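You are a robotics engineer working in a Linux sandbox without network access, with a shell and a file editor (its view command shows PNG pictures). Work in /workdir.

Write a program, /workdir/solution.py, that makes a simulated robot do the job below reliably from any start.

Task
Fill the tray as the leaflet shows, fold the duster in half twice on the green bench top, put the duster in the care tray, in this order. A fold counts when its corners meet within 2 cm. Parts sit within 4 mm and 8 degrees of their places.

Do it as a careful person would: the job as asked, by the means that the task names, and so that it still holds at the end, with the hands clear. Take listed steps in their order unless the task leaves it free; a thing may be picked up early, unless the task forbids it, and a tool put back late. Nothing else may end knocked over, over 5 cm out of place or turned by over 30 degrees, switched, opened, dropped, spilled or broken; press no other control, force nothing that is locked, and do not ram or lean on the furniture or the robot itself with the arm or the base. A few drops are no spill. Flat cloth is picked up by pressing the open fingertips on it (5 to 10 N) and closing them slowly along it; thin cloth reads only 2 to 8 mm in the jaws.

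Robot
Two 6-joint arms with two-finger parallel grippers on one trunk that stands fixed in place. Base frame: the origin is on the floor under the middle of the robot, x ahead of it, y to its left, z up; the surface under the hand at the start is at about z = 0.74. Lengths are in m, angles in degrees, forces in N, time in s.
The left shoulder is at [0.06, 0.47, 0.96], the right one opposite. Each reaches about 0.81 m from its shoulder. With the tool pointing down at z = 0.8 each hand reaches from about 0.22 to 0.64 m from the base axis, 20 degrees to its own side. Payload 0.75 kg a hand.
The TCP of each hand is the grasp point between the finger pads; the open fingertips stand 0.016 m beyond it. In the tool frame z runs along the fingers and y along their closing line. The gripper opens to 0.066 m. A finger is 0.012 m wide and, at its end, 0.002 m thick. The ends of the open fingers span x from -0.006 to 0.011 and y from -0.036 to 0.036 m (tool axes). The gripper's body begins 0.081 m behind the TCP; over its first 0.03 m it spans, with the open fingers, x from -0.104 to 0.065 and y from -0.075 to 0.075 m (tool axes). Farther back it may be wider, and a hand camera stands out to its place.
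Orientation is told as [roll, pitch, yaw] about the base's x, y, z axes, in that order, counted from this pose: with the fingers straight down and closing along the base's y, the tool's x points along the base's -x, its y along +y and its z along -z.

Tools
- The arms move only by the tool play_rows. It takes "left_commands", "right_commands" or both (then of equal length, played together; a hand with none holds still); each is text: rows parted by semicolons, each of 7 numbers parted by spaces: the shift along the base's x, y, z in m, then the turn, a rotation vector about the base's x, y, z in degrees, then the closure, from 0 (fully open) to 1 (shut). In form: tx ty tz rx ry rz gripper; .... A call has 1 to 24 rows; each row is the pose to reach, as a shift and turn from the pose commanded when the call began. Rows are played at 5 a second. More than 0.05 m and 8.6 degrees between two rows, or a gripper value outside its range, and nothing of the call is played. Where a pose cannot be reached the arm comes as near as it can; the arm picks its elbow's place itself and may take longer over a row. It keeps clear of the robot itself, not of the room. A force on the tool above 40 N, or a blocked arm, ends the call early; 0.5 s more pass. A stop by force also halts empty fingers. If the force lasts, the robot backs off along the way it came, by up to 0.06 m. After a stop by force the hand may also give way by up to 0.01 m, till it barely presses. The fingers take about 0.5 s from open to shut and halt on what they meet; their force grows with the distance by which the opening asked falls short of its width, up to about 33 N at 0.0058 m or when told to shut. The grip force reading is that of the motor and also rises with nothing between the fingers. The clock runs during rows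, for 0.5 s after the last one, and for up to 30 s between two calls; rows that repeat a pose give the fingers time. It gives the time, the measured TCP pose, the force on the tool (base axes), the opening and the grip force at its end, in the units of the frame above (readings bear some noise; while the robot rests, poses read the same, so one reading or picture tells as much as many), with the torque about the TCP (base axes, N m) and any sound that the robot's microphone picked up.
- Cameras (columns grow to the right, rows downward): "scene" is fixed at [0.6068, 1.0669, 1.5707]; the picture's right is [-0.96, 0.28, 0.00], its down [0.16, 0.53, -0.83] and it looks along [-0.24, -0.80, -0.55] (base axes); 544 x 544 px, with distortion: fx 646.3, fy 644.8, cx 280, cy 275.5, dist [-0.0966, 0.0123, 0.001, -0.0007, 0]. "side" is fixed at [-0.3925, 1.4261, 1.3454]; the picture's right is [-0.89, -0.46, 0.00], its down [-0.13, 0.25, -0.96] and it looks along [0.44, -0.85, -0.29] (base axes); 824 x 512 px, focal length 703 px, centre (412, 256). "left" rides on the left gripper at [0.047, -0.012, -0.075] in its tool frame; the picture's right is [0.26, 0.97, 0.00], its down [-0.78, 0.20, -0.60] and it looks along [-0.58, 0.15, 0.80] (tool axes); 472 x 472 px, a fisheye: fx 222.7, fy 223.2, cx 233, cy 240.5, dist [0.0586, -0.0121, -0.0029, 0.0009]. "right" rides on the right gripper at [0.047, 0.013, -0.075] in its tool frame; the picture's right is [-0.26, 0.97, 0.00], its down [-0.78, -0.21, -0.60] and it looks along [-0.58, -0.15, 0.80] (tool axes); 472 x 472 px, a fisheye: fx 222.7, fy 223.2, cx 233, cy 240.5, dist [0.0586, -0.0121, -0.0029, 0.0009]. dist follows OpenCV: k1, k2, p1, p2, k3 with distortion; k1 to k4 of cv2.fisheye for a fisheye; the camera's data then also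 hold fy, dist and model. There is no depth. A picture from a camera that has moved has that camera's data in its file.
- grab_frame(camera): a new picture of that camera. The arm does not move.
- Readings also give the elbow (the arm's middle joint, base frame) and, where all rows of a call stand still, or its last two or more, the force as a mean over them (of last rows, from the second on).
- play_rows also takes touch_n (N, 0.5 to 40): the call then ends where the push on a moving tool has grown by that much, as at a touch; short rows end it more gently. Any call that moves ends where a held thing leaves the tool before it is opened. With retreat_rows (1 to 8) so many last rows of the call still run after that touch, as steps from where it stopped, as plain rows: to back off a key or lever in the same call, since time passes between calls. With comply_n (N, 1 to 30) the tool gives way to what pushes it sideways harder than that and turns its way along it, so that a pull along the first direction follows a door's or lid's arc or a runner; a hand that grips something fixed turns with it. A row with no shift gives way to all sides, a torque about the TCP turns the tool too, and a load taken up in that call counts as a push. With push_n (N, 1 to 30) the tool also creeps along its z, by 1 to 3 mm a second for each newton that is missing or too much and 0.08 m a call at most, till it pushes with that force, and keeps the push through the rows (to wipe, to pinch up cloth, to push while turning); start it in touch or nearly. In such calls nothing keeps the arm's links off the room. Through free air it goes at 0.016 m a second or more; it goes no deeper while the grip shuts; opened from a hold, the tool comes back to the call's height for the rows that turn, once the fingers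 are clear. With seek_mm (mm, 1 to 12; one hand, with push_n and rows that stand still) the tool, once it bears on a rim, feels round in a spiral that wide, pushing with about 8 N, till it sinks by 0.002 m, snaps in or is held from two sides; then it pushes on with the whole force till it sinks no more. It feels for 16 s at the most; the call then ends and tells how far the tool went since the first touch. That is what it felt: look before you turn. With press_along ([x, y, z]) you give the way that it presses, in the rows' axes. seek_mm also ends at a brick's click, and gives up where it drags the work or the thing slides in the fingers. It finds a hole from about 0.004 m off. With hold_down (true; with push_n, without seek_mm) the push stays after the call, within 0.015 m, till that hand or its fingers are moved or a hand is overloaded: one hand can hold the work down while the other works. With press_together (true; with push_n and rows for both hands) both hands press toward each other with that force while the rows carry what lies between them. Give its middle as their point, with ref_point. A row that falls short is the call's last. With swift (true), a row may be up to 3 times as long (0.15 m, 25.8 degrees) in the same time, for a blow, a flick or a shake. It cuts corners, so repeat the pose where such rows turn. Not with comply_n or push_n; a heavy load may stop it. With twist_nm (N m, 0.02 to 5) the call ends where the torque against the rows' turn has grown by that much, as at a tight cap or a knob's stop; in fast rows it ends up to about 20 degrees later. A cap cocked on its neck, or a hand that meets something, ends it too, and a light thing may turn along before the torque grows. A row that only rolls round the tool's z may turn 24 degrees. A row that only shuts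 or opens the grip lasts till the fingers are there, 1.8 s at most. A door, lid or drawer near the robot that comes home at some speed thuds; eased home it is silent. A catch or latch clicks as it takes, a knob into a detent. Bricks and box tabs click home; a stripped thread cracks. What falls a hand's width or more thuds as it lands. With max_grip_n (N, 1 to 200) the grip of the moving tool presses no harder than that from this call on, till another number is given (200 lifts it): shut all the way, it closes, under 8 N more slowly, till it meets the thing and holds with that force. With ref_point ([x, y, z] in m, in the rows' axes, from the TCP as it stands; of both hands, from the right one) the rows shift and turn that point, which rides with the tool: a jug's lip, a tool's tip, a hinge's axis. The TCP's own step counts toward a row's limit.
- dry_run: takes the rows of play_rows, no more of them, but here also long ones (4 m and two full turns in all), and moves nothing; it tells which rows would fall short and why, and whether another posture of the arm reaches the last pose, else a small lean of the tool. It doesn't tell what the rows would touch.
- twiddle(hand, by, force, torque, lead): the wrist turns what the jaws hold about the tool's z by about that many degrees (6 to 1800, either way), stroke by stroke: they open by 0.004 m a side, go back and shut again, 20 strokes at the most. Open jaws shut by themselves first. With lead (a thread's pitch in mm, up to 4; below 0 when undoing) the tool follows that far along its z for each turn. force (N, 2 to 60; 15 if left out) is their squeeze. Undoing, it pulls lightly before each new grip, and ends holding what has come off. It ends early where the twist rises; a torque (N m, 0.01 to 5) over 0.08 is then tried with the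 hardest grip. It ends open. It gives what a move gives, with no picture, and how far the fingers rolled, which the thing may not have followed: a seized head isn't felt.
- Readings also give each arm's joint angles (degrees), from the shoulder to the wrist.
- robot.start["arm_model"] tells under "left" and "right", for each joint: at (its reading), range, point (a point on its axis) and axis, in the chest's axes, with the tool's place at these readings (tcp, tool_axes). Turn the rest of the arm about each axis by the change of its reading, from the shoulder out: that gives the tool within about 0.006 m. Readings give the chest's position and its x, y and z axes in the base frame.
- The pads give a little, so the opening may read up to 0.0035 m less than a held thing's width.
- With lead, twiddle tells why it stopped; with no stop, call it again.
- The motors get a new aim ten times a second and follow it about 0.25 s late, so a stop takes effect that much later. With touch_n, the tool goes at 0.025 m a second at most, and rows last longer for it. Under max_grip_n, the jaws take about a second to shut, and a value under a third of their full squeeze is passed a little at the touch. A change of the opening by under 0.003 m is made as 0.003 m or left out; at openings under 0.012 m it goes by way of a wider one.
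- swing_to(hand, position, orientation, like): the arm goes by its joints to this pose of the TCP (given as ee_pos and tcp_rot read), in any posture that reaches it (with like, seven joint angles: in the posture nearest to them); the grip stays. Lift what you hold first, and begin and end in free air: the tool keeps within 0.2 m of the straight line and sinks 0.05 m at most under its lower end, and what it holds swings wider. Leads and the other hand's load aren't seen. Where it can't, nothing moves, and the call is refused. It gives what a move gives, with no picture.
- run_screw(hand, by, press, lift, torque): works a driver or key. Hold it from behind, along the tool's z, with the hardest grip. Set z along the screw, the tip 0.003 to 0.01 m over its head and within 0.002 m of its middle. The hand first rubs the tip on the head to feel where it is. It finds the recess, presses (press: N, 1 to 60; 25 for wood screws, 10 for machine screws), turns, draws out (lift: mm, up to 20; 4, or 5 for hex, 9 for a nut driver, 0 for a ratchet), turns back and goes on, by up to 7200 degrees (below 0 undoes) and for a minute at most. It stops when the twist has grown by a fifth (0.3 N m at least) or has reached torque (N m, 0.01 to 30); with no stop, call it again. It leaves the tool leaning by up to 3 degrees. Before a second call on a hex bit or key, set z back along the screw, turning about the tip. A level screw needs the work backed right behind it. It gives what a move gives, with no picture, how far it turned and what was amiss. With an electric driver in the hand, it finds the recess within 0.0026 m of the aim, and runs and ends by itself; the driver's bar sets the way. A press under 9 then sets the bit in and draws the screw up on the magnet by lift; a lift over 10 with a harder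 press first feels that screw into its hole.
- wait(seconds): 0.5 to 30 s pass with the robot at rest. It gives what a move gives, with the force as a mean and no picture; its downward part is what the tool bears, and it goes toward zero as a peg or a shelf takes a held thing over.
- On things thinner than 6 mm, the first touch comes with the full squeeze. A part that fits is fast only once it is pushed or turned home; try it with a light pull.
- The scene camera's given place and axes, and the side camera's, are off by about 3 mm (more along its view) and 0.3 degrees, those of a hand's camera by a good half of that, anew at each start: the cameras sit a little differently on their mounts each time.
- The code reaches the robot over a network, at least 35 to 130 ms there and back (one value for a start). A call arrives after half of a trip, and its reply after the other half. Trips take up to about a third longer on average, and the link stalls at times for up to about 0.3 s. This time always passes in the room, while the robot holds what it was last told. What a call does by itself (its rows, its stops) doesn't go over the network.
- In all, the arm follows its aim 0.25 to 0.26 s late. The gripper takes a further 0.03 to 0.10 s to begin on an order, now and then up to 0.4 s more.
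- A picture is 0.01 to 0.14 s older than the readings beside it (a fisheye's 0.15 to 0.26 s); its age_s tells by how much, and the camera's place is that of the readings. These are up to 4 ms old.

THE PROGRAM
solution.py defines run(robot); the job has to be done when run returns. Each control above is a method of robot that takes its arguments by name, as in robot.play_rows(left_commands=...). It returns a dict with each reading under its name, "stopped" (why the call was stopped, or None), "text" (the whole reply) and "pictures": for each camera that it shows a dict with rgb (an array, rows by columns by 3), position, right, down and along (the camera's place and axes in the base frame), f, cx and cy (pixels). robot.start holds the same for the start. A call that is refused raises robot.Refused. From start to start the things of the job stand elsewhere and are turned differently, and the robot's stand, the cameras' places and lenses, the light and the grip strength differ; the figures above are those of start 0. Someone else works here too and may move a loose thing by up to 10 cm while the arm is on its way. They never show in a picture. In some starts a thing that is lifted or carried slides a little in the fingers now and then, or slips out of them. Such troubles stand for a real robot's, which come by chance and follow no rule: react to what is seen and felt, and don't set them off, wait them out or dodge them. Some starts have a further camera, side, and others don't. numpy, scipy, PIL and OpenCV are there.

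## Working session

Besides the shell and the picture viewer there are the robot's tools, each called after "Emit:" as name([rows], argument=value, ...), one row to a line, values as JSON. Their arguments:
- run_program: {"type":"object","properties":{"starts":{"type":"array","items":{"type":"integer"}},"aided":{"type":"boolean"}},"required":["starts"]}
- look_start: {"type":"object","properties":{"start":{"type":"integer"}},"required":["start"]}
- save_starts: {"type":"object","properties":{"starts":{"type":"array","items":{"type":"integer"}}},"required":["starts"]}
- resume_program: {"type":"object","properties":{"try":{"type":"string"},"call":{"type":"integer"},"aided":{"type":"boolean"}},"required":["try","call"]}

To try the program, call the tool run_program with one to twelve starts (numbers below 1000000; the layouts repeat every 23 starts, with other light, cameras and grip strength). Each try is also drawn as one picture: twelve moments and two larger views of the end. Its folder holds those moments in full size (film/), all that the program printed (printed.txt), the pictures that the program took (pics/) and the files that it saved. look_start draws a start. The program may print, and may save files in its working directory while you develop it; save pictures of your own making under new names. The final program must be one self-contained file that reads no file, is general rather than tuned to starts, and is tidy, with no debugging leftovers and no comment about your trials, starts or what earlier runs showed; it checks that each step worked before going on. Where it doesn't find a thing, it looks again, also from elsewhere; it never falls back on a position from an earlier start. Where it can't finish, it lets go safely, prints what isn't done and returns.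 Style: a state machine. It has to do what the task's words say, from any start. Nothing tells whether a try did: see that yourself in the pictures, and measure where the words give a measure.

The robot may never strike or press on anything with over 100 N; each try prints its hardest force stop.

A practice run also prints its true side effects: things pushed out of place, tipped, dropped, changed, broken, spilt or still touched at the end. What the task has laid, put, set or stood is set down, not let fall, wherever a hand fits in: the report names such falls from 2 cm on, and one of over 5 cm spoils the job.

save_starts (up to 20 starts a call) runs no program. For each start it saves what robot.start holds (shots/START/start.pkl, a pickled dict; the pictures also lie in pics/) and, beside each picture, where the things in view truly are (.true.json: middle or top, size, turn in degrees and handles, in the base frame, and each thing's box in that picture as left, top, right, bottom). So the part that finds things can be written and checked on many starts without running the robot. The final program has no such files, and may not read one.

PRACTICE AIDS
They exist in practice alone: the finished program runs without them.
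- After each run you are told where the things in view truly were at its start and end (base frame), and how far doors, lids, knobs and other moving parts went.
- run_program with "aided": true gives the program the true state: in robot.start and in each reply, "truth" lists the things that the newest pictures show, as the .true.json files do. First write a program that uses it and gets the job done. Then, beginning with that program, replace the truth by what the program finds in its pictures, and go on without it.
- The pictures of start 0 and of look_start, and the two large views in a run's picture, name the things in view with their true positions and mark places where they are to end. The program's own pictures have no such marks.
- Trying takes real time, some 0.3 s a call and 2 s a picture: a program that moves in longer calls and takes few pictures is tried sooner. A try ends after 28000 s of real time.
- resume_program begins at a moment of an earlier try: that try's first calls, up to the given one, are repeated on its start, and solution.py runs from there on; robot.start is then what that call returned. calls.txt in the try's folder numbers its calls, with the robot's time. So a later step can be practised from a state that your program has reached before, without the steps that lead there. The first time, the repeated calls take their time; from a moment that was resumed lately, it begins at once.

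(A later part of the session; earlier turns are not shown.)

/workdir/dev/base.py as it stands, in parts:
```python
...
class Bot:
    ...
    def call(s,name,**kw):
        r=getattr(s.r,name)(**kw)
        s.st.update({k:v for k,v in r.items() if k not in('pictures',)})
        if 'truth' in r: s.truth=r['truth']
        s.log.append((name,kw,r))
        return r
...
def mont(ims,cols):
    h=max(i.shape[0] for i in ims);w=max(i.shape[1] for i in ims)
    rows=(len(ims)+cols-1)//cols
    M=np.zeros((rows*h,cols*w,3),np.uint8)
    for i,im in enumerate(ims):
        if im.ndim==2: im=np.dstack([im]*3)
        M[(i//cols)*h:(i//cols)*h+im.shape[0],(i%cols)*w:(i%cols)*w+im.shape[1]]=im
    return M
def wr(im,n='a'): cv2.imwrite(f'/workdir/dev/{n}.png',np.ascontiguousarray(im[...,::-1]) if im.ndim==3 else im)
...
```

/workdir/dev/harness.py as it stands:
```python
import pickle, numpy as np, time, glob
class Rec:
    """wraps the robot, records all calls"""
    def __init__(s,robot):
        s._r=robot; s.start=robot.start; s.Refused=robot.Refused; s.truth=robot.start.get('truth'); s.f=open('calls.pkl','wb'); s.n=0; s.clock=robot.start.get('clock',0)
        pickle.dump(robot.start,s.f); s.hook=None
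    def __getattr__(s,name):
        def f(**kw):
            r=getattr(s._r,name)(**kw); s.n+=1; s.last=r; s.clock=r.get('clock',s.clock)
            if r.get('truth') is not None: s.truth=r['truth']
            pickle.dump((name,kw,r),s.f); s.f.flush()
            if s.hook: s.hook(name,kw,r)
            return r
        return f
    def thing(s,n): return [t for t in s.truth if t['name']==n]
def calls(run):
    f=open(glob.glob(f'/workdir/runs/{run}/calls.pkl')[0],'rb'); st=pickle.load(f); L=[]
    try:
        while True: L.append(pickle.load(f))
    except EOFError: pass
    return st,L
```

```bash
cd /workdir/dev; cut -c1-200 ../runs/086_start36/log.txt; cat > v.py <<'E'
"""v.py run: the close-up pictures"""
import sys,cv2,numpy as np
from harness import calls
from base import mont,wr
run=sys.argv[1]; st,L=calls(run); ims=[]
for l in open('/workdir/runs/%s/log.txt'%run):
    if 'closeup' in l:
        n=int(l.split()[0]); im=list(L[n-1][2]['pictures'].values())[0]['rgb'][60:360,86:386]; im=cv2.resize(im,(500,500),interpolation=cv2.INTER_CUBIC)
        cv2.putText(im,str(n),(3,14),0,0.5,(255,0,255),2); ims.append(im)
wr(mont(ims,min(len(ims),3)))
E
python v.py 086_start36
```

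```text
3 255   TRUE look ('(235 134 742) (469 84 743) (475 -164 741) (220 -111 741)', 0.83, 0.761)
3 255    look area 0.88 stray 24 fit 25 sides [265. 291. 237. 251.] diag [348. 388.] front 230 quad [ 228. -122.  494. -173.  518.  122.  256.  143.] GAPS 
4 255   C first 1 off [-21.   3.   1.] sides [245, 239, 248, 260]
7 261 closeup
9 264 closeup
12 270 tips [446.0206  50.0381 752.3368] aim [442.1287  53.9329 740.    ]
13 273 tips [503.8872  97.603  751.9566] end [494.375  100.5196 740.    ] [-5.7 -3.8  9.3] [2.2 2.  7. ]
```

View /workdir/dev/a.png

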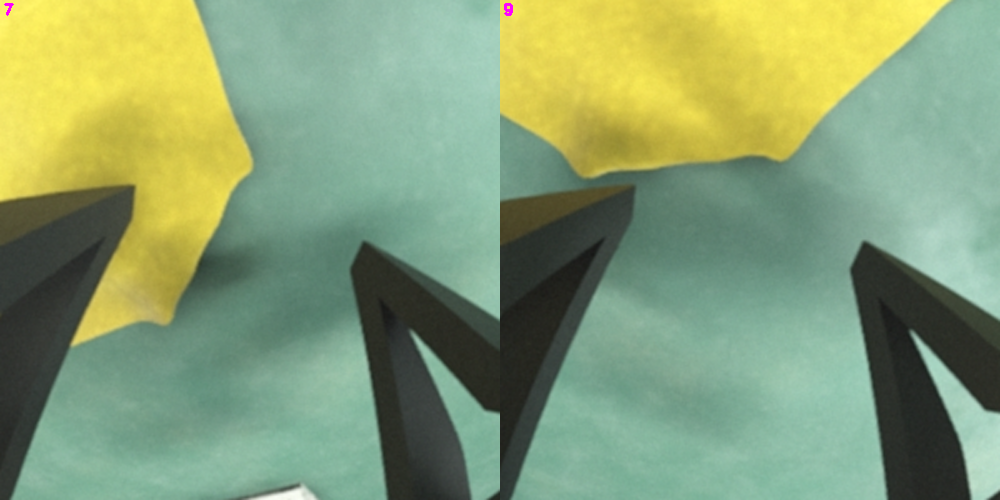

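```bash
cd /workdir; wc -l src/*.py; cat src/s5_cloth.py
```

```text
   218 src/s1_core.py
   215 src/s1b_shapes.py
   459 src/s2_body.py
   195 src/s3_site.py
   131 src/s3b_outline.py
   413 src/s4_parts.py
   146 src/s4b_handling.py
   358 src/s5_cloth.py
    45 src/s9_main.py
  2180 total


class Folding:
    """Spreads the duster, folds it and puts it into the tray.

    Limp cloth is laid flat by drawing it up over the bench's front edge; spreading and both folds make use of that."""

    # The fingertips' ways for laying the hanging duster down: x from the front edge, and height.
    # They differ by whether it was nearly flat, and by whether it is to lie beyond the hands.
    LAYS = {(False, False): [(-0.03, 0.33), (-0.03, 0.215), (0.08, 0.195), (0.2, 0.09), (0.27, 0.03), (0.305, 0.008)],
            (False, True): [(0.34, 0.32), (0.345, 0.29), (0.29, 0.25), (0.2, 0.175), (0.11, 0.085), (0.055, 0.03), (0.028, 0.008)],
            (True, False): [(-0.03, 0.33), (-0.03, 0.17), (0.07, 0.16), (0.18, 0.08), (0.245, 0.025), (0.275, 0.008)],
            (True, True): [(0.34, 0.32), (0.345, 0.265), (0.24, 0.195), (0.16, 0.12), (0.09, 0.04), (0.06, 0.008)]}
    FOLDS = [((0.014, 0.014), (15, 15), 10), ((0.010, 0.016), (22, 36), 18)]   # each hand's inset and lean; the push
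    GAPE = 0.019                  # the most by which the corners may seem to be apart

    def __init__(self, body, site):
        self.body, self.site, self.hands = body, site, Handling(body)
        self.left, self.right = body.arms
        self.outline = self.spot = None
        self.edges = []           # sightings of the bench's front edge
        self.plan = None          # what the next state is to work on
        self.held = []            # where the hands let go of the duster after the last hang
        self.smoothed = self.hangs = self.reviews = 0
        self.flats = 0            # how often it has lain nearly square since the last fold; small flaws then pass
        self.folds = 0
        self.facing = 0.0         # the heading of the last crease's side
        self.random = np.random.default_rng(0)

    @property
    def front(self):
        """The x of the bench's front edge."""
        return float(np.median(self.edges))

    @property
    def place(self):
        """The middle of the spot where the duster is spread."""
        tray = apply(self.site.tray.frame, np.array([[1, 1, 0], [-1, 1, 0]]) * np.r_[TRAY.HALF, 0])
        return at((self.front + 0.03 + SIDE / 2, max(0.0, tray[:, 1].max() + SIDE / 2 + 0.05)))

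    @property
    def nearly_flat(self):
        return self.outline.area > 0.6 * SIDE ** 2

    def both(self):
        return zip(self.body.arms, (1, -1))

    @staticmethod
    def leaning(arm, pos, yaw, least=0):
        """The fingertips at pos, leaning away from the shoulder as far as the reach asks."""
        poses = [over(pos, yaw, lean, arm.azimuth(pos)) for lean in range(least, 81, 2)]
        return next((hand for hand in poses if arm.stretch(hand) < arm.LONGEST - 0.005), poses[-1])

    @staticmethod
    def level(arm, pos, closing, least=0):
        """A pose with both fingertips on the bench at pos and the closing line near a heading; None if out of reach."""
        azimuth = arm.azimuth(pos)
        side = wrap(closing - 90 - azimuth, 180)
        for share in (1, 0.8, 0.6, 0.4, 0.2, 0):
            for lean in range(least, int(25 + 20 * (1 - share * abs(side) / 90)), 2):
                hand = over(pos, azimuth + share * side, lean)
                x, y, _ = apply(hand, [0, 0, -0.2])
                if arm.reaches(hand) and arm.reaches(shifted(hand, UP * 0.06)) and (x > 0.19 or abs(y) > 0.3):
                    return hand
        return None

    def find_front(self):
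        """Has both hands look down on the bench's front edge."""
        for x, yaw in ((0.3, 10), (0.35, 40), (0.27, -20), (0.4, 0)):
            self.body.go({arm: [raised(arm.pose, 0.15), (tool(at((x, 0.17 * side), 0.2), -yaw * side), FULL_OPEN)] for arm, side in self.both()}, rest=2)
            self.edges += [x for arm in self.body.arms for x in [self.body.picture(arm).find_bench_edge()] if x is not None]
            if len(self.edges) > 1:
                return
        raise Setback("the bench's edge was not found")

    def look(self):
        """Looks the duster over from above with both hands, till its whole outline is known."""
        body, pictures, spot = self.body, [], self.spot
        if spot is None:
            seen = self.site.CELLS[self.site.yellow]
            spot = np.median(seen, axis=0) if len(seen) else (0.45, 0.1)
        for attempt, yaw in enumerate((80, 50, 85, 20, 80)):
            middle = at((np.clip(spot[0], 0.32, 0.52), np.clip(spot[1], -0.3, 0.3)), 0.26)
            body.go({arm: [raised(arm.pose, 0.12), (self.leaning(arm, middle + [0, 0.12 * side, 0], -yaw * side, 16), FULL_OPEN)]
                     for arm, side in self.both()}, rest=2)
            pictures += [body.picture(arm) for arm in body.arms]
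            self.outline = outline = Outline(pictures)
            if not outline.found:
                spot = (0.42, 0.25 * (-1) ** attempt)
            elif len(outline.unseen):
                spot = (outline.middle + outline.unseen.mean(axis=0)) / 2
            else:
                break
        if not outline.found:
            raise Setback("the duster was not found on the bench")
        self.spot = outline.middle
        return outline

    def spread(self):
        """Looks how the duster lies and chooses the next step to get it flat."""
        if not self.edges:
            self.find_front()
        self.folds = 0
        outline = self.look()
        askew = wrap(heading(outline.corners[1] - outline.corners[0]), 90)
        if outline.area > 0.9 * SIDE ** 2 and outline.stray < 0.02 and abs(askew) < 25 and dist(outline.middle, self.place) < 0.07:
            flaws = [0.281 - outline.sides.min(), outline.stray - 0.012, np.ptp(outline.diagonals) - 0.006, 0.402 - outline.diagonals.min()]
            self.flats += 1
            if max(flaws) < min(self.flats - 1, 7) * 0.001:
                return State.FOLD
            if outline.sides.min() > (0.255, 0.274, 0.278, 1)[self.smoothed]:
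                return State.SMOOTH
        self.smoothed, self.hangs = 0, self.hangs + 1
        tips = [tip for tip in outline.tips() if tip.pos[0] > self.front - 0.005]
        return (self.hangs < 7 and self.choose_pair(tips)) or self.choose_tip(tips)

    def choose_pair(self, tips):
        """Plans to hang the duster by the two tips that are most likely neighbouring corners, and not by the same two again."""
        chance = {tip: (tip.odds + 0.08) * self.random.uniform(0.7, 1) for tip in tips}
        again = {tip: any(dist(tip.pos, spot) < 0.08 for spot in self.held) for tip in tips}
        flat, across = self.nearly_flat, 0.5 if self.outline.area < 0.4 * SIDE ** 2 else 0
        pairs = [(chance[a] * chance[b] * np.interp(dist(a.pos, b.pos) / SIDE, [0.45, 0.85, 1.05, 1.15], [0, 1, 1, across])
                  * (0.03 if again[a] and again[b] else 1), a, b) for a in tips for b in tips if 20 < heading(a.pos - b.pos) < 160]
        for worth, a, b in sorted(pairs, key=lambda pair: -pair[0]):
            for lean in (0, 12, 24) if worth > (0.002 if flat else 0.015) else ():
                pinches = {self.left: self.corner_pinch(self.left, a, b, lean), self.right: self.corner_pinch(self.right, b, a, lean)}
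                if all(pinches.values()) and not clash(*(hand for hand, _ in pinches.values())):
                    whole = self.outline.bow(a, b) < 0.015 and 0.9 < dist(a.pos, b.pos) / SIDE < 1.05
                    beyond = np.cross(self.outline.middle - b.pos, unit(a.pos - b.pos))[2] > 0.04
                    self.plan = pinches, SIDE - 0.02 if flat else SIDE - 0.075 if whole else 0.32, beyond
                    return State.HANG
        return None

    def corner_pinch(self, arm, tip, other, lean):
        """The pose for a pinch at a tip, and the turn that leaves it untwisted on the way to the other; None if out of reach.

        A crumpled duster opens best if held right at its edge. On a nearly flat one the ridge is to run toward
        the other hand: it then hangs without a hem, and flaps fall open."""
        half = np.sign(wrap(tip.inward - heading(other.pos - tip.pos))) * min(tip.angles[1] / 2, 45)
        edge, flank = tip.inward - half, tip.inward + half
        closing, across = (flank, edge) if self.nearly_flat else (edge, flank)
        spot = tip.pos + (0.029 * along(closing) + 0.0115 * along(across) if abs(half) > 32 else 0.028 * along(tip.inward))
        hand = self.level(arm, spot, closing if abs(half) > 32 else tip.inward, lean)
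        return None if hand is None or spot[0] < self.front + 0.012 else (hand, wrap(-90 * np.sign(arm.shoulder[1]) - edge))

    def choose_tip(self, tips):
        """Plans to drag the duster by one tip."""
        singles = [((tip.odds + 0.05) * self.random.uniform(0.6, 1) * (tilt(hand) - 80), arm, hand) for arm in self.body.arms for tip in tips
                   for hand in [self.level(arm, tip.pos + 0.026 * along(tip.inward), tip.inward)] if hand is not None]
        if not singles:
            raise Setback("the duster is out of reach")
        self.plan = max(singles, key=lambda single: single[0])[1:]
        return State.DRAG

    def take(self, hands, opening, push=Handling.PUSH):
        for arm in self.body.arms:
            if arm not in hands:
                self.body.park(arm)
        self.body.go({arm: [raised(arm.pose, 0.12), (shifted(hand, UP * 0.09), opening)] for arm, hand in hands.items()})
        self.hands.pinch(hands, opening, push)

    def draw_out(self, arm):
        """Lets the duster hang from one hand and lays it along the bench."""
        self.spot, self.held, self.hangs, side = self.place, [], 0, np.sign(arm.shoulder[1])
        course = [(-0.13, 0.42), (-0.13, 0.42), (-0.13, 0.38), (-0.06, 0.23), (0.05, 0.09), (0.16 + 0.04 * side, 0.02)]
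        spots = [at(self.spot + [-0.03, side * y, 0], height) for y, height in course]
        first = fingertips(arm) + UP * np.clip(BENCH_Z + 0.3 - arm.pos[2], 0, 0.2)
        self.body.move({arm: [self.leaning(arm, first, heading(arm.pose[:3, 1]) - 90)]
                        + [self.leaning(arm, spot, arm.azimuth(spot)) for spot in spots]}, step=0.03, rest=1)
        self.hands.release([arm])

    def drag(self):
        arm, hand = self.plan
        self.take({arm: hand}, 0.04, 9)
        self.draw_out(arm)
        return State.SPREAD

    def hang(self):
        """Lets the duster hang from both hands, stretches it, and lays it down on the side of the hands where it lay."""
        (pinches, most, beyond), arms = self.plan, self.body.arms
        self.held = [pinches[arm][0][:3, 3] for arm in arms]
        self.take({arm: pinches[arm][0] for arm in arms}, 0.042, 10 if self.nearly_flat else 8)
        self.spot = self.place
        across = fingertips(self.left) - fingertips(self.right)
        start, span, turned = fingertips(self.right) + across / 2, dist(across[:2], 0), wrap(90 - heading(across))
        first = {arm: arm.azimuth(arm.pos) + wrap(heading(arm.pose[:3, 1]) - 90 - arm.azimuth(arm.pos)) for arm in arms}
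        last = {arm: side * np.clip(side * (first[arm] + pinches[arm][1]), -92, 15) for arm, side in self.both()}

        def paths(course):
            for lean in (0, 12, 24, 36):
                ways = {arm: [self.leaning(arm, middle + side * span / 2 * along(90 - turned * (1 - share)), first[arm] + share * (last[arm] - first[arm]), lean)
                              for middle, share in course] for arm, side in self.both()}
                if not any(map(clash, *ways.values())):
                    break
            return ways

        span = min(span, most)
        top = at((self.front + (0.2 if beyond else 0.08), self.spot[1]), 0.33)
        self.hands.carry(paths([(start + UP * 0.12, 0)] + [(at(start, 0.26) * (1 - s) + top * s, s) for s in (0.25, 0.5, 0.75, 1)]), step=0.03)
        span = self.hands.stretch(most)
        self.spot = self.spot + [0, max(0, span - 0.26) / 2, 0]
        lay = paths([(at((self.front + x, self.spot[1]), height), 1) for x, height in self.LAYS[self.nearly_flat, beyond]])
        flat = {arm: self.level(arm, apply(lay[arm][-1], FINGERTIPS[:3, 3]), last[arm] + 90) for arm in arms}
        flat = {arm: lay[arm][-1] if hand is None or dist(offset(hand, lay[arm][-1])[3:], 0) > 45 else hand for arm, hand in flat.items()}
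        self.hands.carry(lay if clash(*flat.values()) else {arm: lay[arm][:-1] + [flat[arm]] for arm in arms}, step=0.025)
        self.held = [fingertips(arm) for arm in arms]
        self.hands.level(arms, 6)
        outward = {arm: np.array([-1 if beyond else 1, side, 0]) for arm, side in self.both()}
        closing = {arm: unit(arm.pose[:3, 1] * [1, 1, 0]) for arm in arms}
        self.hands.stroke(arms, 0.05, 6, {arm: 0.022 * closing[arm] * np.sign(closing[arm] @ outward[arm]) for arm in arms})
        self.hands.lift(arms, 0.06)
        return State.SPREAD

    def smooth(self):
        """Draws out a short side or the shorter diagonal, since only a true square folds with its corners together."""
        outline, self.smoothed = self.outline, self.smoothed + 1
        ends = outline.points[outline.diagonals.argmin()::2]
        lack = min(max(0.413, outline.diagonals.mean() + 0.002), outline.diagonals.max() + 0.004 * (np.ptp(outline.diagonals) < 0.006)) - outline.diagonals.min()
        if 0.29 - outline.sides.min() > max(lack, 0.008):
            ends, lack = np.roll(outline.points, -outline.sides.argmin(), axis=0)[:2], 0.29 - outline.sides.min()
        spots = [end + 0.03 * unit(outline.middle - end) for end in ends]
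        spots = min(spots, spots[::-1], key=lambda pair: max(dist(arm.shoulder, spot) for arm, spot in zip(self.body.arms, pair)))
        options = [{arm: self.leaning(arm, spot, arm.azimuth(spot), lean) for arm, spot in zip(self.body.arms, spots)} for lean in (10, 25, 40)]
        self.hands.draw_apart(next((hands for hands in options if not clash(*hands.values())), options[-1]), min(lack, 0.03))
        return State.SPREAD

    def slide(self):
        """Turns the folded duster and takes it to its place."""
        middle = self.outline.middle
        arm = self.left if middle[1] > -0.03 else self.right
        self.body.park(self.body.other(arm))
        self.spot, self.facing = self.place + [0.01, 0, 0], self.facing + self.plan
        self.hands.slide(arm, middle, self.spot, self.plan)
        return State.REVIEW

    def abreast(self, span, leans, course):
        """Paths for the hands side by side, facing each other. The course gives x from the front edge, height and most pitch."""
        def hand(arm, side, lean, x, height, most):
            spot = at((self.front + x, self.place[1] + side * span / 2), height)
            poses = [pose(spot, turn([0, pitch, 0])) @ over(np.zeros(3), -90 * side, lean) for pitch in range(most, -1, -5)]
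            return next((frame for frame in poses if arm.bends_to(frame)), poses[-1])

        return {arm: [hand(arm, side, lean, *point) for point in course] for (arm, side), lean in zip(self.both(), leans)}

    def fold(self):
        """Lifts the duster by its middle line, so that the halves hang together, and lays both the same way."""
        body, hands, arms = self.body, self.hands, self.body.arms
        insets, leans, push = self.FOLDS[self.folds]
        sides = {arm: self.outline.side(90 * side) for arm, side in self.both()}
        body.go({arm: [over((a + b) / 2 + UP * 0.13, heading(b - a) + 90, lean - 5)] for (arm, (a, b)), lean in zip(sides.items(), leans)}, rest=2)
        close = {arm: Outline([body.picture(arm)]) for arm in arms}
        frames = [close[arm].measure(*sides[arm]) if close[arm].found else None for arm in arms]
        if any(frame is None for frame in frames):
            raise Setback("the duster no longer lies as it did")
        if self.folds:
            frames[1] = frames[0] @ pose([0, apply(inverse(frames[0]), frames[1][:3, 3])[1], 0], turn(UP * 180))
        hands.pinch({arm: over(apply(frame, [0, inset, 0]), heading(frame[:3, 1]), lean)
                     for arm, frame, inset, lean in zip(arms, frames, insets, leans)}, FULL_OPEN, push, neat=True)
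        span = dist(fingertips(self.left), fingertips(self.right))
        hands.carry({arm: [shifted(arm.pose, UP * 0.12)] for arm in arms})
        hands.carry(self.abreast(span, leans, [(0.08, 0.16, 0)]), step=0.025)
        span = hands.stretch(span if self.folds else SIDE - sum(insets) + 0.004)
        course = [(-0.03, 0.16, 10), (-0.03, 0.075, 15), (0.03, 0.07, 25), (0.09, 0.05, 35), (0.145, 0.02, 35), (0.17, 0.008, 35), (0.18, 0.003, 35)]
        hands.carry(self.abreast(span, leans, course), step=0.018)
        hands.release(arms, 0.022, np.array([1.3, 0, 0]))
        self.folds, self.facing, self.spot = self.folds + 1, 0.0, at((self.front + 0.13, self.place[1]))
        self.held = []
        self.smoothed = self.hangs = self.reviews = self.flats = 0
        return State.REVIEW

    def peel(self):
        """Takes the top layer of a badly folded duster by its open corner and shakes the folds out."""
        start, end = self.outline.side(self.facing + 180)
        corner = start if self.folds == 2 else max(start, end, key=lambda point: point[1])
        inward = heading(self.outline.middle - corner)
        self.folds, hand = 0, self.level(self.left, corner + 0.03 * along(inward), inward)
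        if hand is not None:
            self.take({self.left: hand}, 0.036, 9)
            self.draw_out(self.left)
        return State.SPREAD

    def review(self):
        """Looks whether the last fold is good, and what comes next."""
        outline, self.reviews = self.look(), self.reviews + 1
        misfit = outline.misfit(SIDE / self.folds, SIDE / 2)
        if misfit > 0.06:
            return State.SPREAD
        if self.reviews > 5 or (self.folds == 1 and misfit > (0.0145 if self.reviews == 1 else 0.022)):
            return State.PEEL
        start, end = outline.side(self.facing)
        self.facing = heading(end - start) - 90
        if self.folds == 2 and outline.gape(self.facing) > self.GAPE:
            return State.PEEL
        self.plan = np.clip(wrap((-90 if self.folds == 1 else 0) - self.facing), -105, 105)
        if abs(self.plan) > 18 or dist(outline.middle, self.place) > 0.07:
            return State.SLIDE
        return State.FOLD if self.folds == 1 else State.STOW

    def stow(self):
        """Takes the folded duster by its closed corner, which ties all layers, and draws it into the tray."""
        body, site, arm = self.body, self.site, self.right
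        body.park(self.left)
        site.view_tray()
        corner = self.outline.side(self.facing)[0]
        inward = unit(self.outline.middle - corner)
        yaw = heading(inward) - 90
        body.travel(arm, over(corner + 0.028 * inward + UP * 0.14, yaw, 10))
        close = Outline([body.picture(arm)])
        if not close.found or np.linalg.norm(close.ring - corner[:2], axis=1).min() > 0.02 or dist(close.middle, self.outline.middle) > 0.03:
            raise Setback("the duster no longer lies as it did")
        self.take({arm: over(corner + 0.028 * inward, yaw, 15)}, 0.05)
        course = [(-0.088, 0.205, 0.075), (-0.088, 0.145, 0.075), (-0.058, 0.075, 0.06), (-0.026, 0.002, 0.04), (-0.003, -0.048, 0.02), (0.007, -0.063, 0.008)]
        site.stowed = True
        self.hands.carry({arm: [over(fingertips(arm) + UP * 0.035, yaw, 15)] + [site.tray.frame @ over(spot, 35, 15) for spot in course]}, step=0.018)
        self.hands.release([arm], 0.03)
        return State.CONFIRM

    def confirm(self):
        """Looks whether the duster lies in the tray, still folded."""
        site = self.site
        self.body.park(self.left)
        self.outline = outline = Outline([site.view_tray(-0.06, yaw) for yaw in (20, -15)], TRAY.FLOOR)
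        if not outline.found or site.from_tray(outline.ring).min() > 0:
            site.stowed = False
            return State.REVIEW if self.folds else State.SPREAD
        x, y = ((outline.ring - site.tray.pos[:2]) @ site.tray.frame[:2, :2]).T
        inside = x.max() < TRAY.INSERT_FROM + 0.005 and x.min() > -TRAY.HALF[0] and np.abs(y).max() < TRAY.HALF[1]
        folded = self.folds == 2 and outline.misfit(SIDE / 2, SIDE / 2) < 0.035 and outline.gape(heading(site.tray.frame[:3, 0])) < self.GAPE + 0.006
        return State.INSPECT if inside and folded else State.UNPACK

    def unpack(self):
        """Takes a duster that came to lie badly out of the tray again."""
        arm, site, cells = self.right, self.site, self.outline.GRID[self.outline.mask > 0]
        wanted = apply(site.tray.frame, [-0.06, 0.02, 0])
        spot = cells[np.linalg.norm(cells - wanted, axis=1).argmin()]
        spot = at(spot + 0.02 * unit(self.outline.middle - spot), TRAY.FLOOR)
        self.folds = 0
        self.take({arm: self.leaning(arm, spot, arm.azimuth(spot))}, 0.04)
        self.draw_out(arm)
        site.stowed = False
        return State.SPREAD

    def recover(self):
        """After a setback: lays down what the hands have lifted, clears them, and starts from a new look."""
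        body = self.body
        holding = [arm for arm in body.arms if self.hands.holds(arm) and arm.aim_width == 0]
        if any(fingertips(arm)[2] > BENCH_Z + 0.05 or fingertips(arm)[0] < self.front + 0.02 for arm in holding):
            ahead = max(0.0, self.front + 0.1 - min(fingertips(arm)[0] for arm in body.arms))
            body.move({arm: [raised(arm.pose, 0.16), shifted(raised(arm.pose, 0.16), [ahead, 0, 0])] for arm in body.arms}, step=0.03)
            body.grip({body.other(holding[0]): FULL_OPEN}, rest=2)
            body.park(body.other(holding[0]))
            self.folds = 0
            self.draw_out(holding[0])
        elif holding:
            body.shift({arm: [UP * (BENCH_Z + 0.012 - fingertips(arm)[2])] * 2 for arm in holding})
        body.grip({arm: FULL_OPEN for arm in body.arms}, rest=2)
        body.move({arm: [raised(arm.pose, 0.15)] for arm in body.arms}, step=0.025)
        return State.CONFIRM if self.site.stowed else State.REVIEW if self.folds else State.SPREAD
```

```bash
cd /workdir; cat src/s4b_handling.py; cat src/s9_main.py
```

```text
# ---------------------------------------------------------------- hands on cloth

FINGERTIPS = pose([0.0035, 0, TIP])   # the point between the fingers' ends, in the tool's frame
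DOWN = [0, 0, -1]


def fingertips(arm):
    return (arm.pose @ FINGERTIPS)[:3, 3]


def over(spot, yaw, lean=0.0, toward=None):
    """The TCP pose that has the fingertips at this spot."""
    return tool(spot, yaw, lean, toward) @ inverse(FINGERTIPS)


def clash(one, other):
    """Whether the grippers' bodies would touch in these two poses."""
    low, high = np.array([-0.104, -0.075, -0.14]), np.array([0.065, 0.075, -0.081])
    box = np.stack(np.meshgrid(*np.linspace(low, high, 6).T), axis=-1).reshape(-1, 3)
    points = apply(inverse(one) @ other, box)
    return bool(((points > low - 0.01) & (points < high + 0.01)).all(axis=1).any())


class Handling:
    """The ways in which the fingers work on cloth that lies on the bench."""

    PUSH = 10

    def __init__(self, body):
        self.body, self.misses = body, 0

    def press(self, hands, opening, push=PUSH):
        """Sets the fingertips on the cloth, both hands at once so that neither drags it from under the other."""
        body = self.body
        body.go({arm: [raised(arm.pose, 0.08), (shifted(hand, UP * 0.06), opening), shifted(hand, UP * 0.03)]
                 for arm, hand in hands.items()}, rest=1)
        for arm, hand in hands.items():
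            body.come_down(arm, shifted(hand, UP * 0.016), within=0.0012, tries=4)
        body.shift({arm: [UP * (hand[2, 3] - arm.pos[2]) * share for share in (0.3, 0.6, 0.8, 1)] for arm, hand in hands.items()})
        self.level(hands, push)

    def level(self, arms, push):
        """Rolls each pressing hand till the torque shows that its two fingers share the load."""
        def roll(arm):
            return np.degrees(np.arcsin(arm.pose[2, 1]))

        axes = {arm: unit(np.cross(arm.pose[:3, 1], UP)) for arm in arms}
        steps = {arm: np.clip(-roll(arm), -8, 8) for arm in arms}
        for _ in range(8):
            self.body.shift({arm: [np.r_[0, 0, 0, axes[arm] * steps[arm]]] * 3 for arm in arms}, push_n=push, press_along=DOWN)
            pressing = {arm: arm.force[2] > push - 3 for arm in arms}
            for arm in arms:
                uneven = -(arm.torque @ axes[arm]) / (max(arm.force[2], 3) * (arm.width / 2 + 0.003))
                side = np.sign(uneven) * (abs(uneven) > 0.4 and pressing[arm] and arm.width > 0.025)
                steps[arm] = -side * np.clip(side * roll(arm), 0.3, 8)
            if all(pressing.values()) and not any(steps.values()):
                break

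    def stroke(self, arms, opening, push, drift=None):
        """Takes the fingers slowly to an opening while they press; each hand may drift by some step meanwhile."""
        for _ in range(3):
            count = int(max(abs(opening - arm.width) for arm in arms) / 0.008) + 1
            rows = {arm: [(shifted(arm.reading, share * (drift[arm] if drift else 0)), arm.width + share * (opening - arm.width))
                          for share in np.r_[np.arange(1, count + 1) / count, 1]] for arm in arms}
            if not self.body.play(rows, push_n=push, press_along=DOWN):
                break
            drift = None

    def bear(self, arms, push, rows):
        self.body.shift({arm: [np.zeros(3)] * rows for arm in arms}, push_n=push, press_along=DOWN)

    def pinch(self, hands, opening, push=PUSH, neat=False):
        """Gathers a ridge of cloth between the fingers and lifts it a little. A neat ridge is a single, thin one.

        The joints' friction can pass for a push, so each miss makes the next pinch firmer."""
        push = min(push + 3 * self.misses, 20)
        self.press(hands, opening, push)
        self.stroke(hands, 0, push)
        for _ in range(5 * neat):
            if all(arm.width < 0.004 for arm in hands):
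                break
            self.stroke(hands, opening, push)
            self.stroke(hands, 0, push)
        self.lift(hands, 0.03)
        self.misses = 0 if all(self.holds(arm) for arm in hands) else self.misses + 1
        if self.misses:
            raise Setback("the fingers missed the duster")

    def lift(self, arms, height):
        self.body.shift({arm: [UP * h for h in np.linspace(0, height, int(height / 0.02) + 2)[1:]] for arm in arms})

    @staticmethod
    def holds(arm):
        return 0.0005 < arm.width < 0.025

    def carry(self, paths, **options):
        self.body.go(paths, **{"step": 0.02, "rest": 1, **options})
        if not all(self.holds(arm) for arm in paths):
            raise Setback("the duster slipped out of the fingers")

    def stretch(self, most):
        """Draws the hands apart till the cloth between them is taut, or to the most it can be; gives the span then."""
        left, right = self.body.arms
        for _ in range(5):
            across = fingertips(left) - fingertips(right)
            slack = most - dist(across, 0)
            if slack < 0.003 or (right.force - left.force) @ unit(across) > 15:
                break
            steps = np.outer(np.linspace(0, slack / 2 + 0.001, int(slack / 0.016) + 3)[1:], unit(across))
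            self.body.shift({left: steps, right: -steps}, touch_n=7)
        return dist(fingertips(left), fingertips(right))

    def release(self, arms, opening=0.04, away=np.zeros(3)):
        """Opens the fingers and takes them up; on the way they may tip the ridge over that they held."""
        self.body.grip({arm: opening for arm in arms}, rest=2)
        self.body.shift({arm: [UP * h + away * min(h, 0.03) for h in (0.008, 0.016, 0.028, 0.05, 0.08)] for arm in arms})

    def draw_apart(self, hands, length):
        """Draws the cloth longer between the shut fingertips of both hands."""
        body, (one, other) = self.body, hands
        body.go({arm: [raised(arm.pose, 0.1), (shifted(hand, UP * 0.06), 0.004), shifted(hand, UP * 0.015)] for arm, hand in hands.items()}, rest=1)
        body.shift({arm: [(hand[:3, 3] - arm.pos) * share for share in (0.5, 1)] for arm, hand in hands.items()})
        self.bear(hands, 8, 5)
        across = fingertips(one) - fingertips(other)
        for _ in range(4):
            slack = length + dist(across, 0) - dist(fingertips(one), fingertips(other))
            if slack < 0.002:
                break
            steps = np.outer([0.3, 0.6, 1, 1], unit(across) * slack / 2)
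            body.shift({one: steps, other: -steps}, push_n=8, press_along=DOWN)
        self.lift(hands, 0.06)

    def slide(self, arm, middle, target, turned):
        """Shifts and turns lying cloth under the open fingertips."""
        self.press({arm: over(middle, arm.azimuth(middle) - turned / 2, 24)}, FULL_OPEN)
        goal = nudged(arm.pose, np.r_[(target - fingertips(arm))[:2], 0, 0, 0, turned])
        for _ in range(6):
            miss = offset(arm.pose, goal) * [1, 1, 0, 0, 0, 1]
            if dist(miss[:2], 0) < 0.012 and abs(miss[5]) < 5:
                break
            share = 1 / max(1, abs(miss[5]) / 45, dist(miss[:2], 0) / 0.12)
            self.body.move({arm: [nudged(arm.pose, miss * share * s) for s in (0.33, 0.67, 1)]}, step=0.012, swing=5, push_n=self.PUSH, press_along=DOWN)
            self.level([arm], self.PUSH)
        self.lift([arm], 0.06)


# ---------------------------------------------------------------- the state machine

class Job:
    """Each state is a method of its name that does one step, checks it, and gives the next state."""

    SETBACKS = 12                 # the most that may happen without a part or a fold getting done
    PATIENCE = 3000               # seconds on the robot's clock

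    def __init__(self, robot):
        self.body = Body(robot)
        self.site = Site(self.body)
        self.filling, self.folding = Filling(self.body, self.site), Folding(self.body, self.site)
        self.handlers = {state: getattr(worker, state.name.lower()) for state in State for worker in (self.filling, self.folding)
                         if hasattr(worker, state.name.lower())}

    def run(self):
        state, setbacks = State.SURVEY, 0
        while state is not State.DONE and setbacks < self.SETBACKS and self.body.clock < self.PATIENCE:
            try:
                last, state = state, self.handlers[state]()
                setbacks *= last not in (State.CHECK, State.FOLD)
            except (Setback, ValueError, LookupError, cv2.error) as setback:
                print(f"{state.name.lower()}: {str(setback)[:100]}")
                setbacks += 1
                state = State.REGROUP if hasattr(self.filling, state.name.lower()) else State.RECOVER
        self.finish(state is State.DONE)

    def finish(self, done):
        """Lets go of what is held, takes the hands clear, and tells how far the job got."""
        body, site = self.body, self.site
        steps = [] if done else [self.filling.leave] if site.steps else [self.folding.recover]
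        for step in steps + [lambda arm=arm: body.park(arm) for arm in body.arms]:
            try:
                step()
            except Setback as setback:
                print(f"finish: {str(setback)[:100]}")
        undone = [f"the {TRAY.POCKETS[step][0].name} is not in its pocket" for step in site.steps]
        undone += ["the duster is not folded twice"] * (self.folding.folds < 2) + ["the duster is not in the tray"] * (not site.stowed)
        print("Done." if done else "Not done: " + ("; ".join(undone) or "the last checks did not pass") + ".")


def run(robot):
    Job(robot).run()
```

```bash
cd /workdir; cat dev/e38.py; cat dev/cy.py; cat dev/cx.py; cat dev/rz.py; cat dev/use.sh; ls runs/085_start36 runs/085_start36/pics | head -30
```

```text
from rz import *
def ideal(tag,job):
    job.body.call('grab_frame',camera='scene'); c=corners()*1e3
    log('  C',tag,'1 off',(c[1]-(c[0]+c[2]-c[3])).round(),'sides',[round(dist(c[i],c[i-1])) for i in range(4)])
def blunt(f):
    o=f.outline; i=np.linalg.norm(o.corners-o.points,axis=1).argmax(); c=corners()[1]; i=np.linalg.norm(o.corners-c,axis=1).argmin()
    return o.corners[i],o.points[i]
def closeup(job):
    f=job.folding; b=job.body; c,p=blunt(f); arm=b.left if c[1]>f.outline.middle[1] else b.right; b.park(b.other(arm)); out=heading(c-f.outline.middle)
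    for yaw in (arm.azimuth(p),arm.azimuth(p)+60*np.sign(arm.shoulder[1])):
        b.move({arm:[raised(arm.pose,0.1),(f.leaning(arm,p+UP*0.03+0.01*along(yaw),yaw),FULL_OPEN)]},rest=1); b.picture(arm); log('closeup')
def wipe(job,aside=0.0,push=8,opening=0.016,back=0.07):
    f=job.folding; b=job.body; h=f.hands; c,p=blunt(f); m=f.outline.middle; out=unit(c-m); side=np.cross(UP,out)
    arm=b.left if c[1]>m[1] else b.right; other=b.other(arm); tip=m+out*((p-m)@out); s=tip-back*out+aside*side; pin=s-0.11*out
    yaw=arm.azimuth(s)+np.clip(wrap(heading(out)-arm.azimuth(s),180),-60,60)
    for lean in (10,25,40):
        hands={arm:f.leaning(arm,s,yaw,lean),other:f.leaning(other,pin,other.azimuth(pin),lean)}
        if not clash(*hands.values()): break
    b.go({a:[raised(a.pose,0.1),(shifted(x,UP*0.06),opening),shifted(x,UP*0.015)] for a,x in hands.items()},rest=1)
    b.shift({a:[(x[:3,3]-a.pos)*q for q in (0.5,1)] for a,x in hands.items()}); h.bear(hands,push,5); log('tips',fingertips(arm)*1e3,'aim',s*1e3)
    steps=np.outer(np.r_[np.linspace(0,1,12)[1:],1],out*(back+0.035))
    b.shift({arm:steps,other:0*steps},push_n=push,press_along=DOWN); log('tips',fingertips(arm)*1e3,'end',tip*1e3,arm.force,other.force)
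    h.lift(hands,0.06); f.look(); ideal('wiped',job)
def flip(job):
    f=job.folding; tips=[t for t in f.outline.tips() if t.pos[0]>f.front-0.005]; f.held=[]; c=corners()
    tips=[min(tips,key=lambda t:dist(t.pos,c[i])) for i in (0,3)]
    if f.choose_pair(tips): f.plan=f.plan[0],f.plan[1],not f.plan[2]; f.hang()
    f.look(); ideal('flipped',job)
def run(robot):
    job=start(robot,here()); f=job.folding; v=variant(); f.look(); ideal('first',job); closeup(job)
    wipe(job); closeup(job); wipe(job,0.012,14); wipe(job,-0.012,14); flip(job); closeup(job); wipe(job); wipe(job,0.01,14); closeup(job)
"""the real program with a log of the cloth steps"""
from cx import *
import pickle,os
def gaps(c): 
    if c is None: return '-'
    return ' '.join('%d%d:%.0f'%(i,j,dist(c[i],c[j])*1e3) for i in range(4) for j in range(i) if dist(c[i],c[j])<0.1)
def spies(job):
    f=job.folding; L,R=job.body.arms
    def say(s,o,*a):
        dus('look')
        return 'area %.2f stray %.0f fit %.0f sides %s diag %s front %.0f quad %s GAPS %s'%(o.area/SIDE**2,o.stray*1000,1000*o.misfit(SIDE/max(s.folds,1),SIDE/(2 if s.folds else 1)),(o.sides*1e3).round(),(o.diagonals*1e3).round(),s.front*1e3,(o.corners[:,:2]*1000).round().ravel(),gaps(corners()))
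    spy(Folding,'look',say)
    def pin(s,r,hands,*a,**k):
        dus('pinched',job,'scene')
        return ' '.join('%s %.1f %s'%(x.side,x.width*1000,(fingertips(x)*1e3).round()) for x in hands)+' GAPS '+gaps(corners())
    spy(Handling,'pinch',pin)
    def st(s,r,most):
        dus('hanging',job,'scene'); return 'span %.0f of %.0f pull %.1f widths %.1f %.1f GAPS %s'%(r*1e3,most*1e3,(R.force-L.force)[1],L.width*1e3,R.width*1e3,gaps(corners()))
    spy(Handling,'stretch',st)
    spy(Folding,'choose_pair',lambda s,r,t:r and 'most %.0f %s'%(s.plan[1]*1e3,'back' if s.plan[2] else 'forth'))
    spy(Handling,'stroke',lambda s,r,arms,opening,*a:opening==0 and ' '.join('%.1f'%(x.width*1e3) for x in arms))
    spy(Handling,'draw_apart',lambda s,r,h,l:'%.0f'%(l*1e3))
    spy(Outline,'gape',lambda s,r,fa:'%.1f'%(r*1e3))
    def conf(s,r): dus('end',job,'scene'); return '%s GAPS '%r.name+gaps(corners())
    spy(Folding,'confirm',conf)
    p0=Handling.press
    def press(s,hands,*a):
        log('   press',*['%s%.0f/%.0f'%((apply(h,FINGERTIPS[:3,3])[:2]*1e3).round(),heading(h[:3,1])-90,180-tilt(h)) for h in hands.values()]); return p0(s,hands,*a)
    Handling.press=press
    r0=Handling.release
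    def release(s,arms,*a):
        if len(arms)==2: dus('placed',job,'scene'); log('   tips',*[(fingertips(x)*1e3).round() for x in arms],'GAPS',gaps(corners()))
        return r0(s,arms,*a)
    Handling.release=release
END=[9999]
def go(job,state,n=40,until=()):
    for _ in range(n):
        try: state=job.handlers[state]()
        except Setback as e: state=State.REGROUP if hasattr(job.filling,state.name.lower()) else State.RECOVER
        if state is State.DONE or state in until or (ev.REC.clock>END[0] and state in(State.SPREAD,State.PEEL)): break
    log('END',state); return state
def save(job):
    pickle.dump({a.side:(a.errors,a.camera_shift) for a in job.body.arms},open('cal.pkl','wb')); pickle.dump(job.site.tray.frame,open('tray.pkl','wb')); pickle.dump(job.folding.edges,open('edge.pkl','wb'))
def run(robot):
    job=prepare(robot); spies(job); state=go(job,State.SURVEY,50,[State.SPREAD]); save(job); log('FILLED',job.site.filled)
    if state is State.SPREAD:
        state=go(job,state,30,[State.STOW,State.PEEL])
        if state in (State.STOW,State.PEEL): go(job,State.PEEL,30,[State.PEEL])
"""cloth experiments: survey, parts cleared away with the truth"""
import ev, traceback
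from ev import *
from data import NAME
def corners():
    d=ev.REC.thing('duster'); return np.array(d[0]['own_corners']) if d else None
def dus(tag,job=None,cam=None):
    if cam: job.body.call('grab_frame',camera=cam)
    d=ev.REC.thing('duster')
    log('  TRUE',tag,d and (' '.join('(%d %d %d)'%tuple(x) for x in corners()*1000),d[0]['lies_open'],d[0]['top_z']))
def clear(job):
    b=job.body
    for rnd in range(3):
        job.body.call('grab_frame',camera='scene')
        T=[t for t in (ev.REC.start['truth'] if rnd==0 else [])+ev.REC.truth if t['name'] in NAME and abs(t['centre'][1])<0.45+0.2*(rnd==0) and t['centre'][2]>0.73]; P=[]
        for t in T[::-1]:
            if all(dist(t['centre'],u['centre'])>0.01 for u in P): P.append(t)
        for k,t in enumerate(sorted(P,key=lambda t:-t['foot_top_z'][1])):
            p=at(t['centre'],NAME[t['name']].grip-0.005 if t['foot_top_z'][1]-t['foot_top_z'][0]>0.9*NAME[t['name']].height else 0.017); arm=b.left if p[1]>-0.03 else b.right; b.park(b.other(arm)); s=np.sign(arm.shoulder[1])
            h=job.folding.leaning(arm,p,arm.azimuth(p)+45*rnd*(-1)**rnd*0.7)
            b.move({arm:[raised(arm.pose,0.14),(raised(h,0.13),FULL_OPEN),h]},step=0.049,rest=1); b.grip({arm:0})
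            b.move({arm:[raised(h,0.15),tool([0.3+0.05*k,0.75*s,0.88]),tool([0.3+0.05*k,0.75*s,0.8])]},step=0.049); b.grip({arm:FULL_OPEN},rest=0)
    job.site.parts=[]
def begin(robot):
    job=prepare(robot); job.handlers[State.SURVEY](); clear(job); log('place',job.folding.place*1000)
    def say(s,o,*a):
        c,st=o.quad(); dus('look')
        return 'area %.2f stray %.0f quad %s'%(o.area/SIDE**2,st*1000,(c[:,:2]*1000).ravel())
    spy(Folding,'look',say)
    spy(Folding,'pinch',lambda s,r,arm,*a,**k:'%s %.1f'%(arm.side,arm.width*1000))
    spy(Folding,'spread',lambda s,r:' '.join('%s%s'%(a.side,h[:2,3]*1000) for a,h in s.grasps.items()))
    return job
def flatten(job,n=14):
    state=State.SPREAD
    for _ in range(n):
        try: state=job.handlers[state]()
        except Setback as e:
            job.folding.release(job.body.arms); state=State.SPREAD
        if state is State.FOLD: return True
def crumple(job):
    f=job.folding; b=job.body; r=f.random; o=f.outline
    for _ in range(200):
        p=at(o.middle[:2]+r.uniform(-0.12,0.12,2)); h=f.level(b.left,p,r.uniform(0,180))
        if o.covers(p) and h is not None: break
    f.grasps={b.left:h}
    try:
        f.take(); q=at((r.uniform(0.38,0.5),r.uniform(0.0,0.25)))
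        b.move({b.left:[f.leaning(b.left,x,0) for x in (p+UP*0.3,q+UP*0.33,q+UP*0.12)]})
    except Setback: pass
    f.release([b.left]); o.middle=q
def run(robot):
    job=begin(robot); job.folding.random=np.random.default_rng(int(abs(robot.start['left_ee_pos'][0])*1e4))
    for k in range(2):
        log('FLAT',flatten(job))
        if k==0: crumple(job)
"""resumed cloth experiments"""
from cy import *
from rs import resume
def variant(): return int(os.path.basename(os.getcwd())[:3])-int(open('/workdir/dev/first').read())
def start(robot,run):
    job=resume(robot,run); spies(job); job.site.tray=Mark(TRAY,pickle.load(open(f'/workdir/runs/{run}/tray.pkl','rb'))); job.site.look=lambda *a,**k:None
    f=job.folding; f.edges=pickle.load(open(f'/workdir/runs/{run}/edge.pkl','rb')); f.spot=at((0.42,0))
    for a in job.body.arms:
        if a.width<0.012: a.aim_width=0
    return job
def here(): return '%s_%s'%(open('/workdir/dev/base').read().strip(),os.path.basename(os.getcwd()).split('_')[1])
def pairs(job,tag,n=110):
    job.body.call('grab_frame',camera='scene'); c=corners()*1e3
    log('  P',tag,*['%d%d%s'%(i,j,(c[i]-c[j]).round().astype(int)) for i in range(4) for j in range(i) if dist(c[i],c[j])<n],'abs',*[q.round().astype(int) for q in c])
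#!/bin/sh
printf "import sys\nsys.path.insert(0,'/workdir/dev')\nfrom $1 import run\n" > /workdir/solution.py
runs/085_start36:
cal.pkl
calls.pkl
calls.txt
edge.pkl
film
film.png
log.txt
pics
printed.txt
solution.py
tray.pkl
trials.json

runs/085_start36/pics:
000_left.json
000_left.png
000_right.json
000_right.png
000_scene.json
000_scene.png
000_side.json
000_side.png
004_left.json
004_left.png
005_left.json
005_left.png
007_left.json
007_left.png
010_left.json
```

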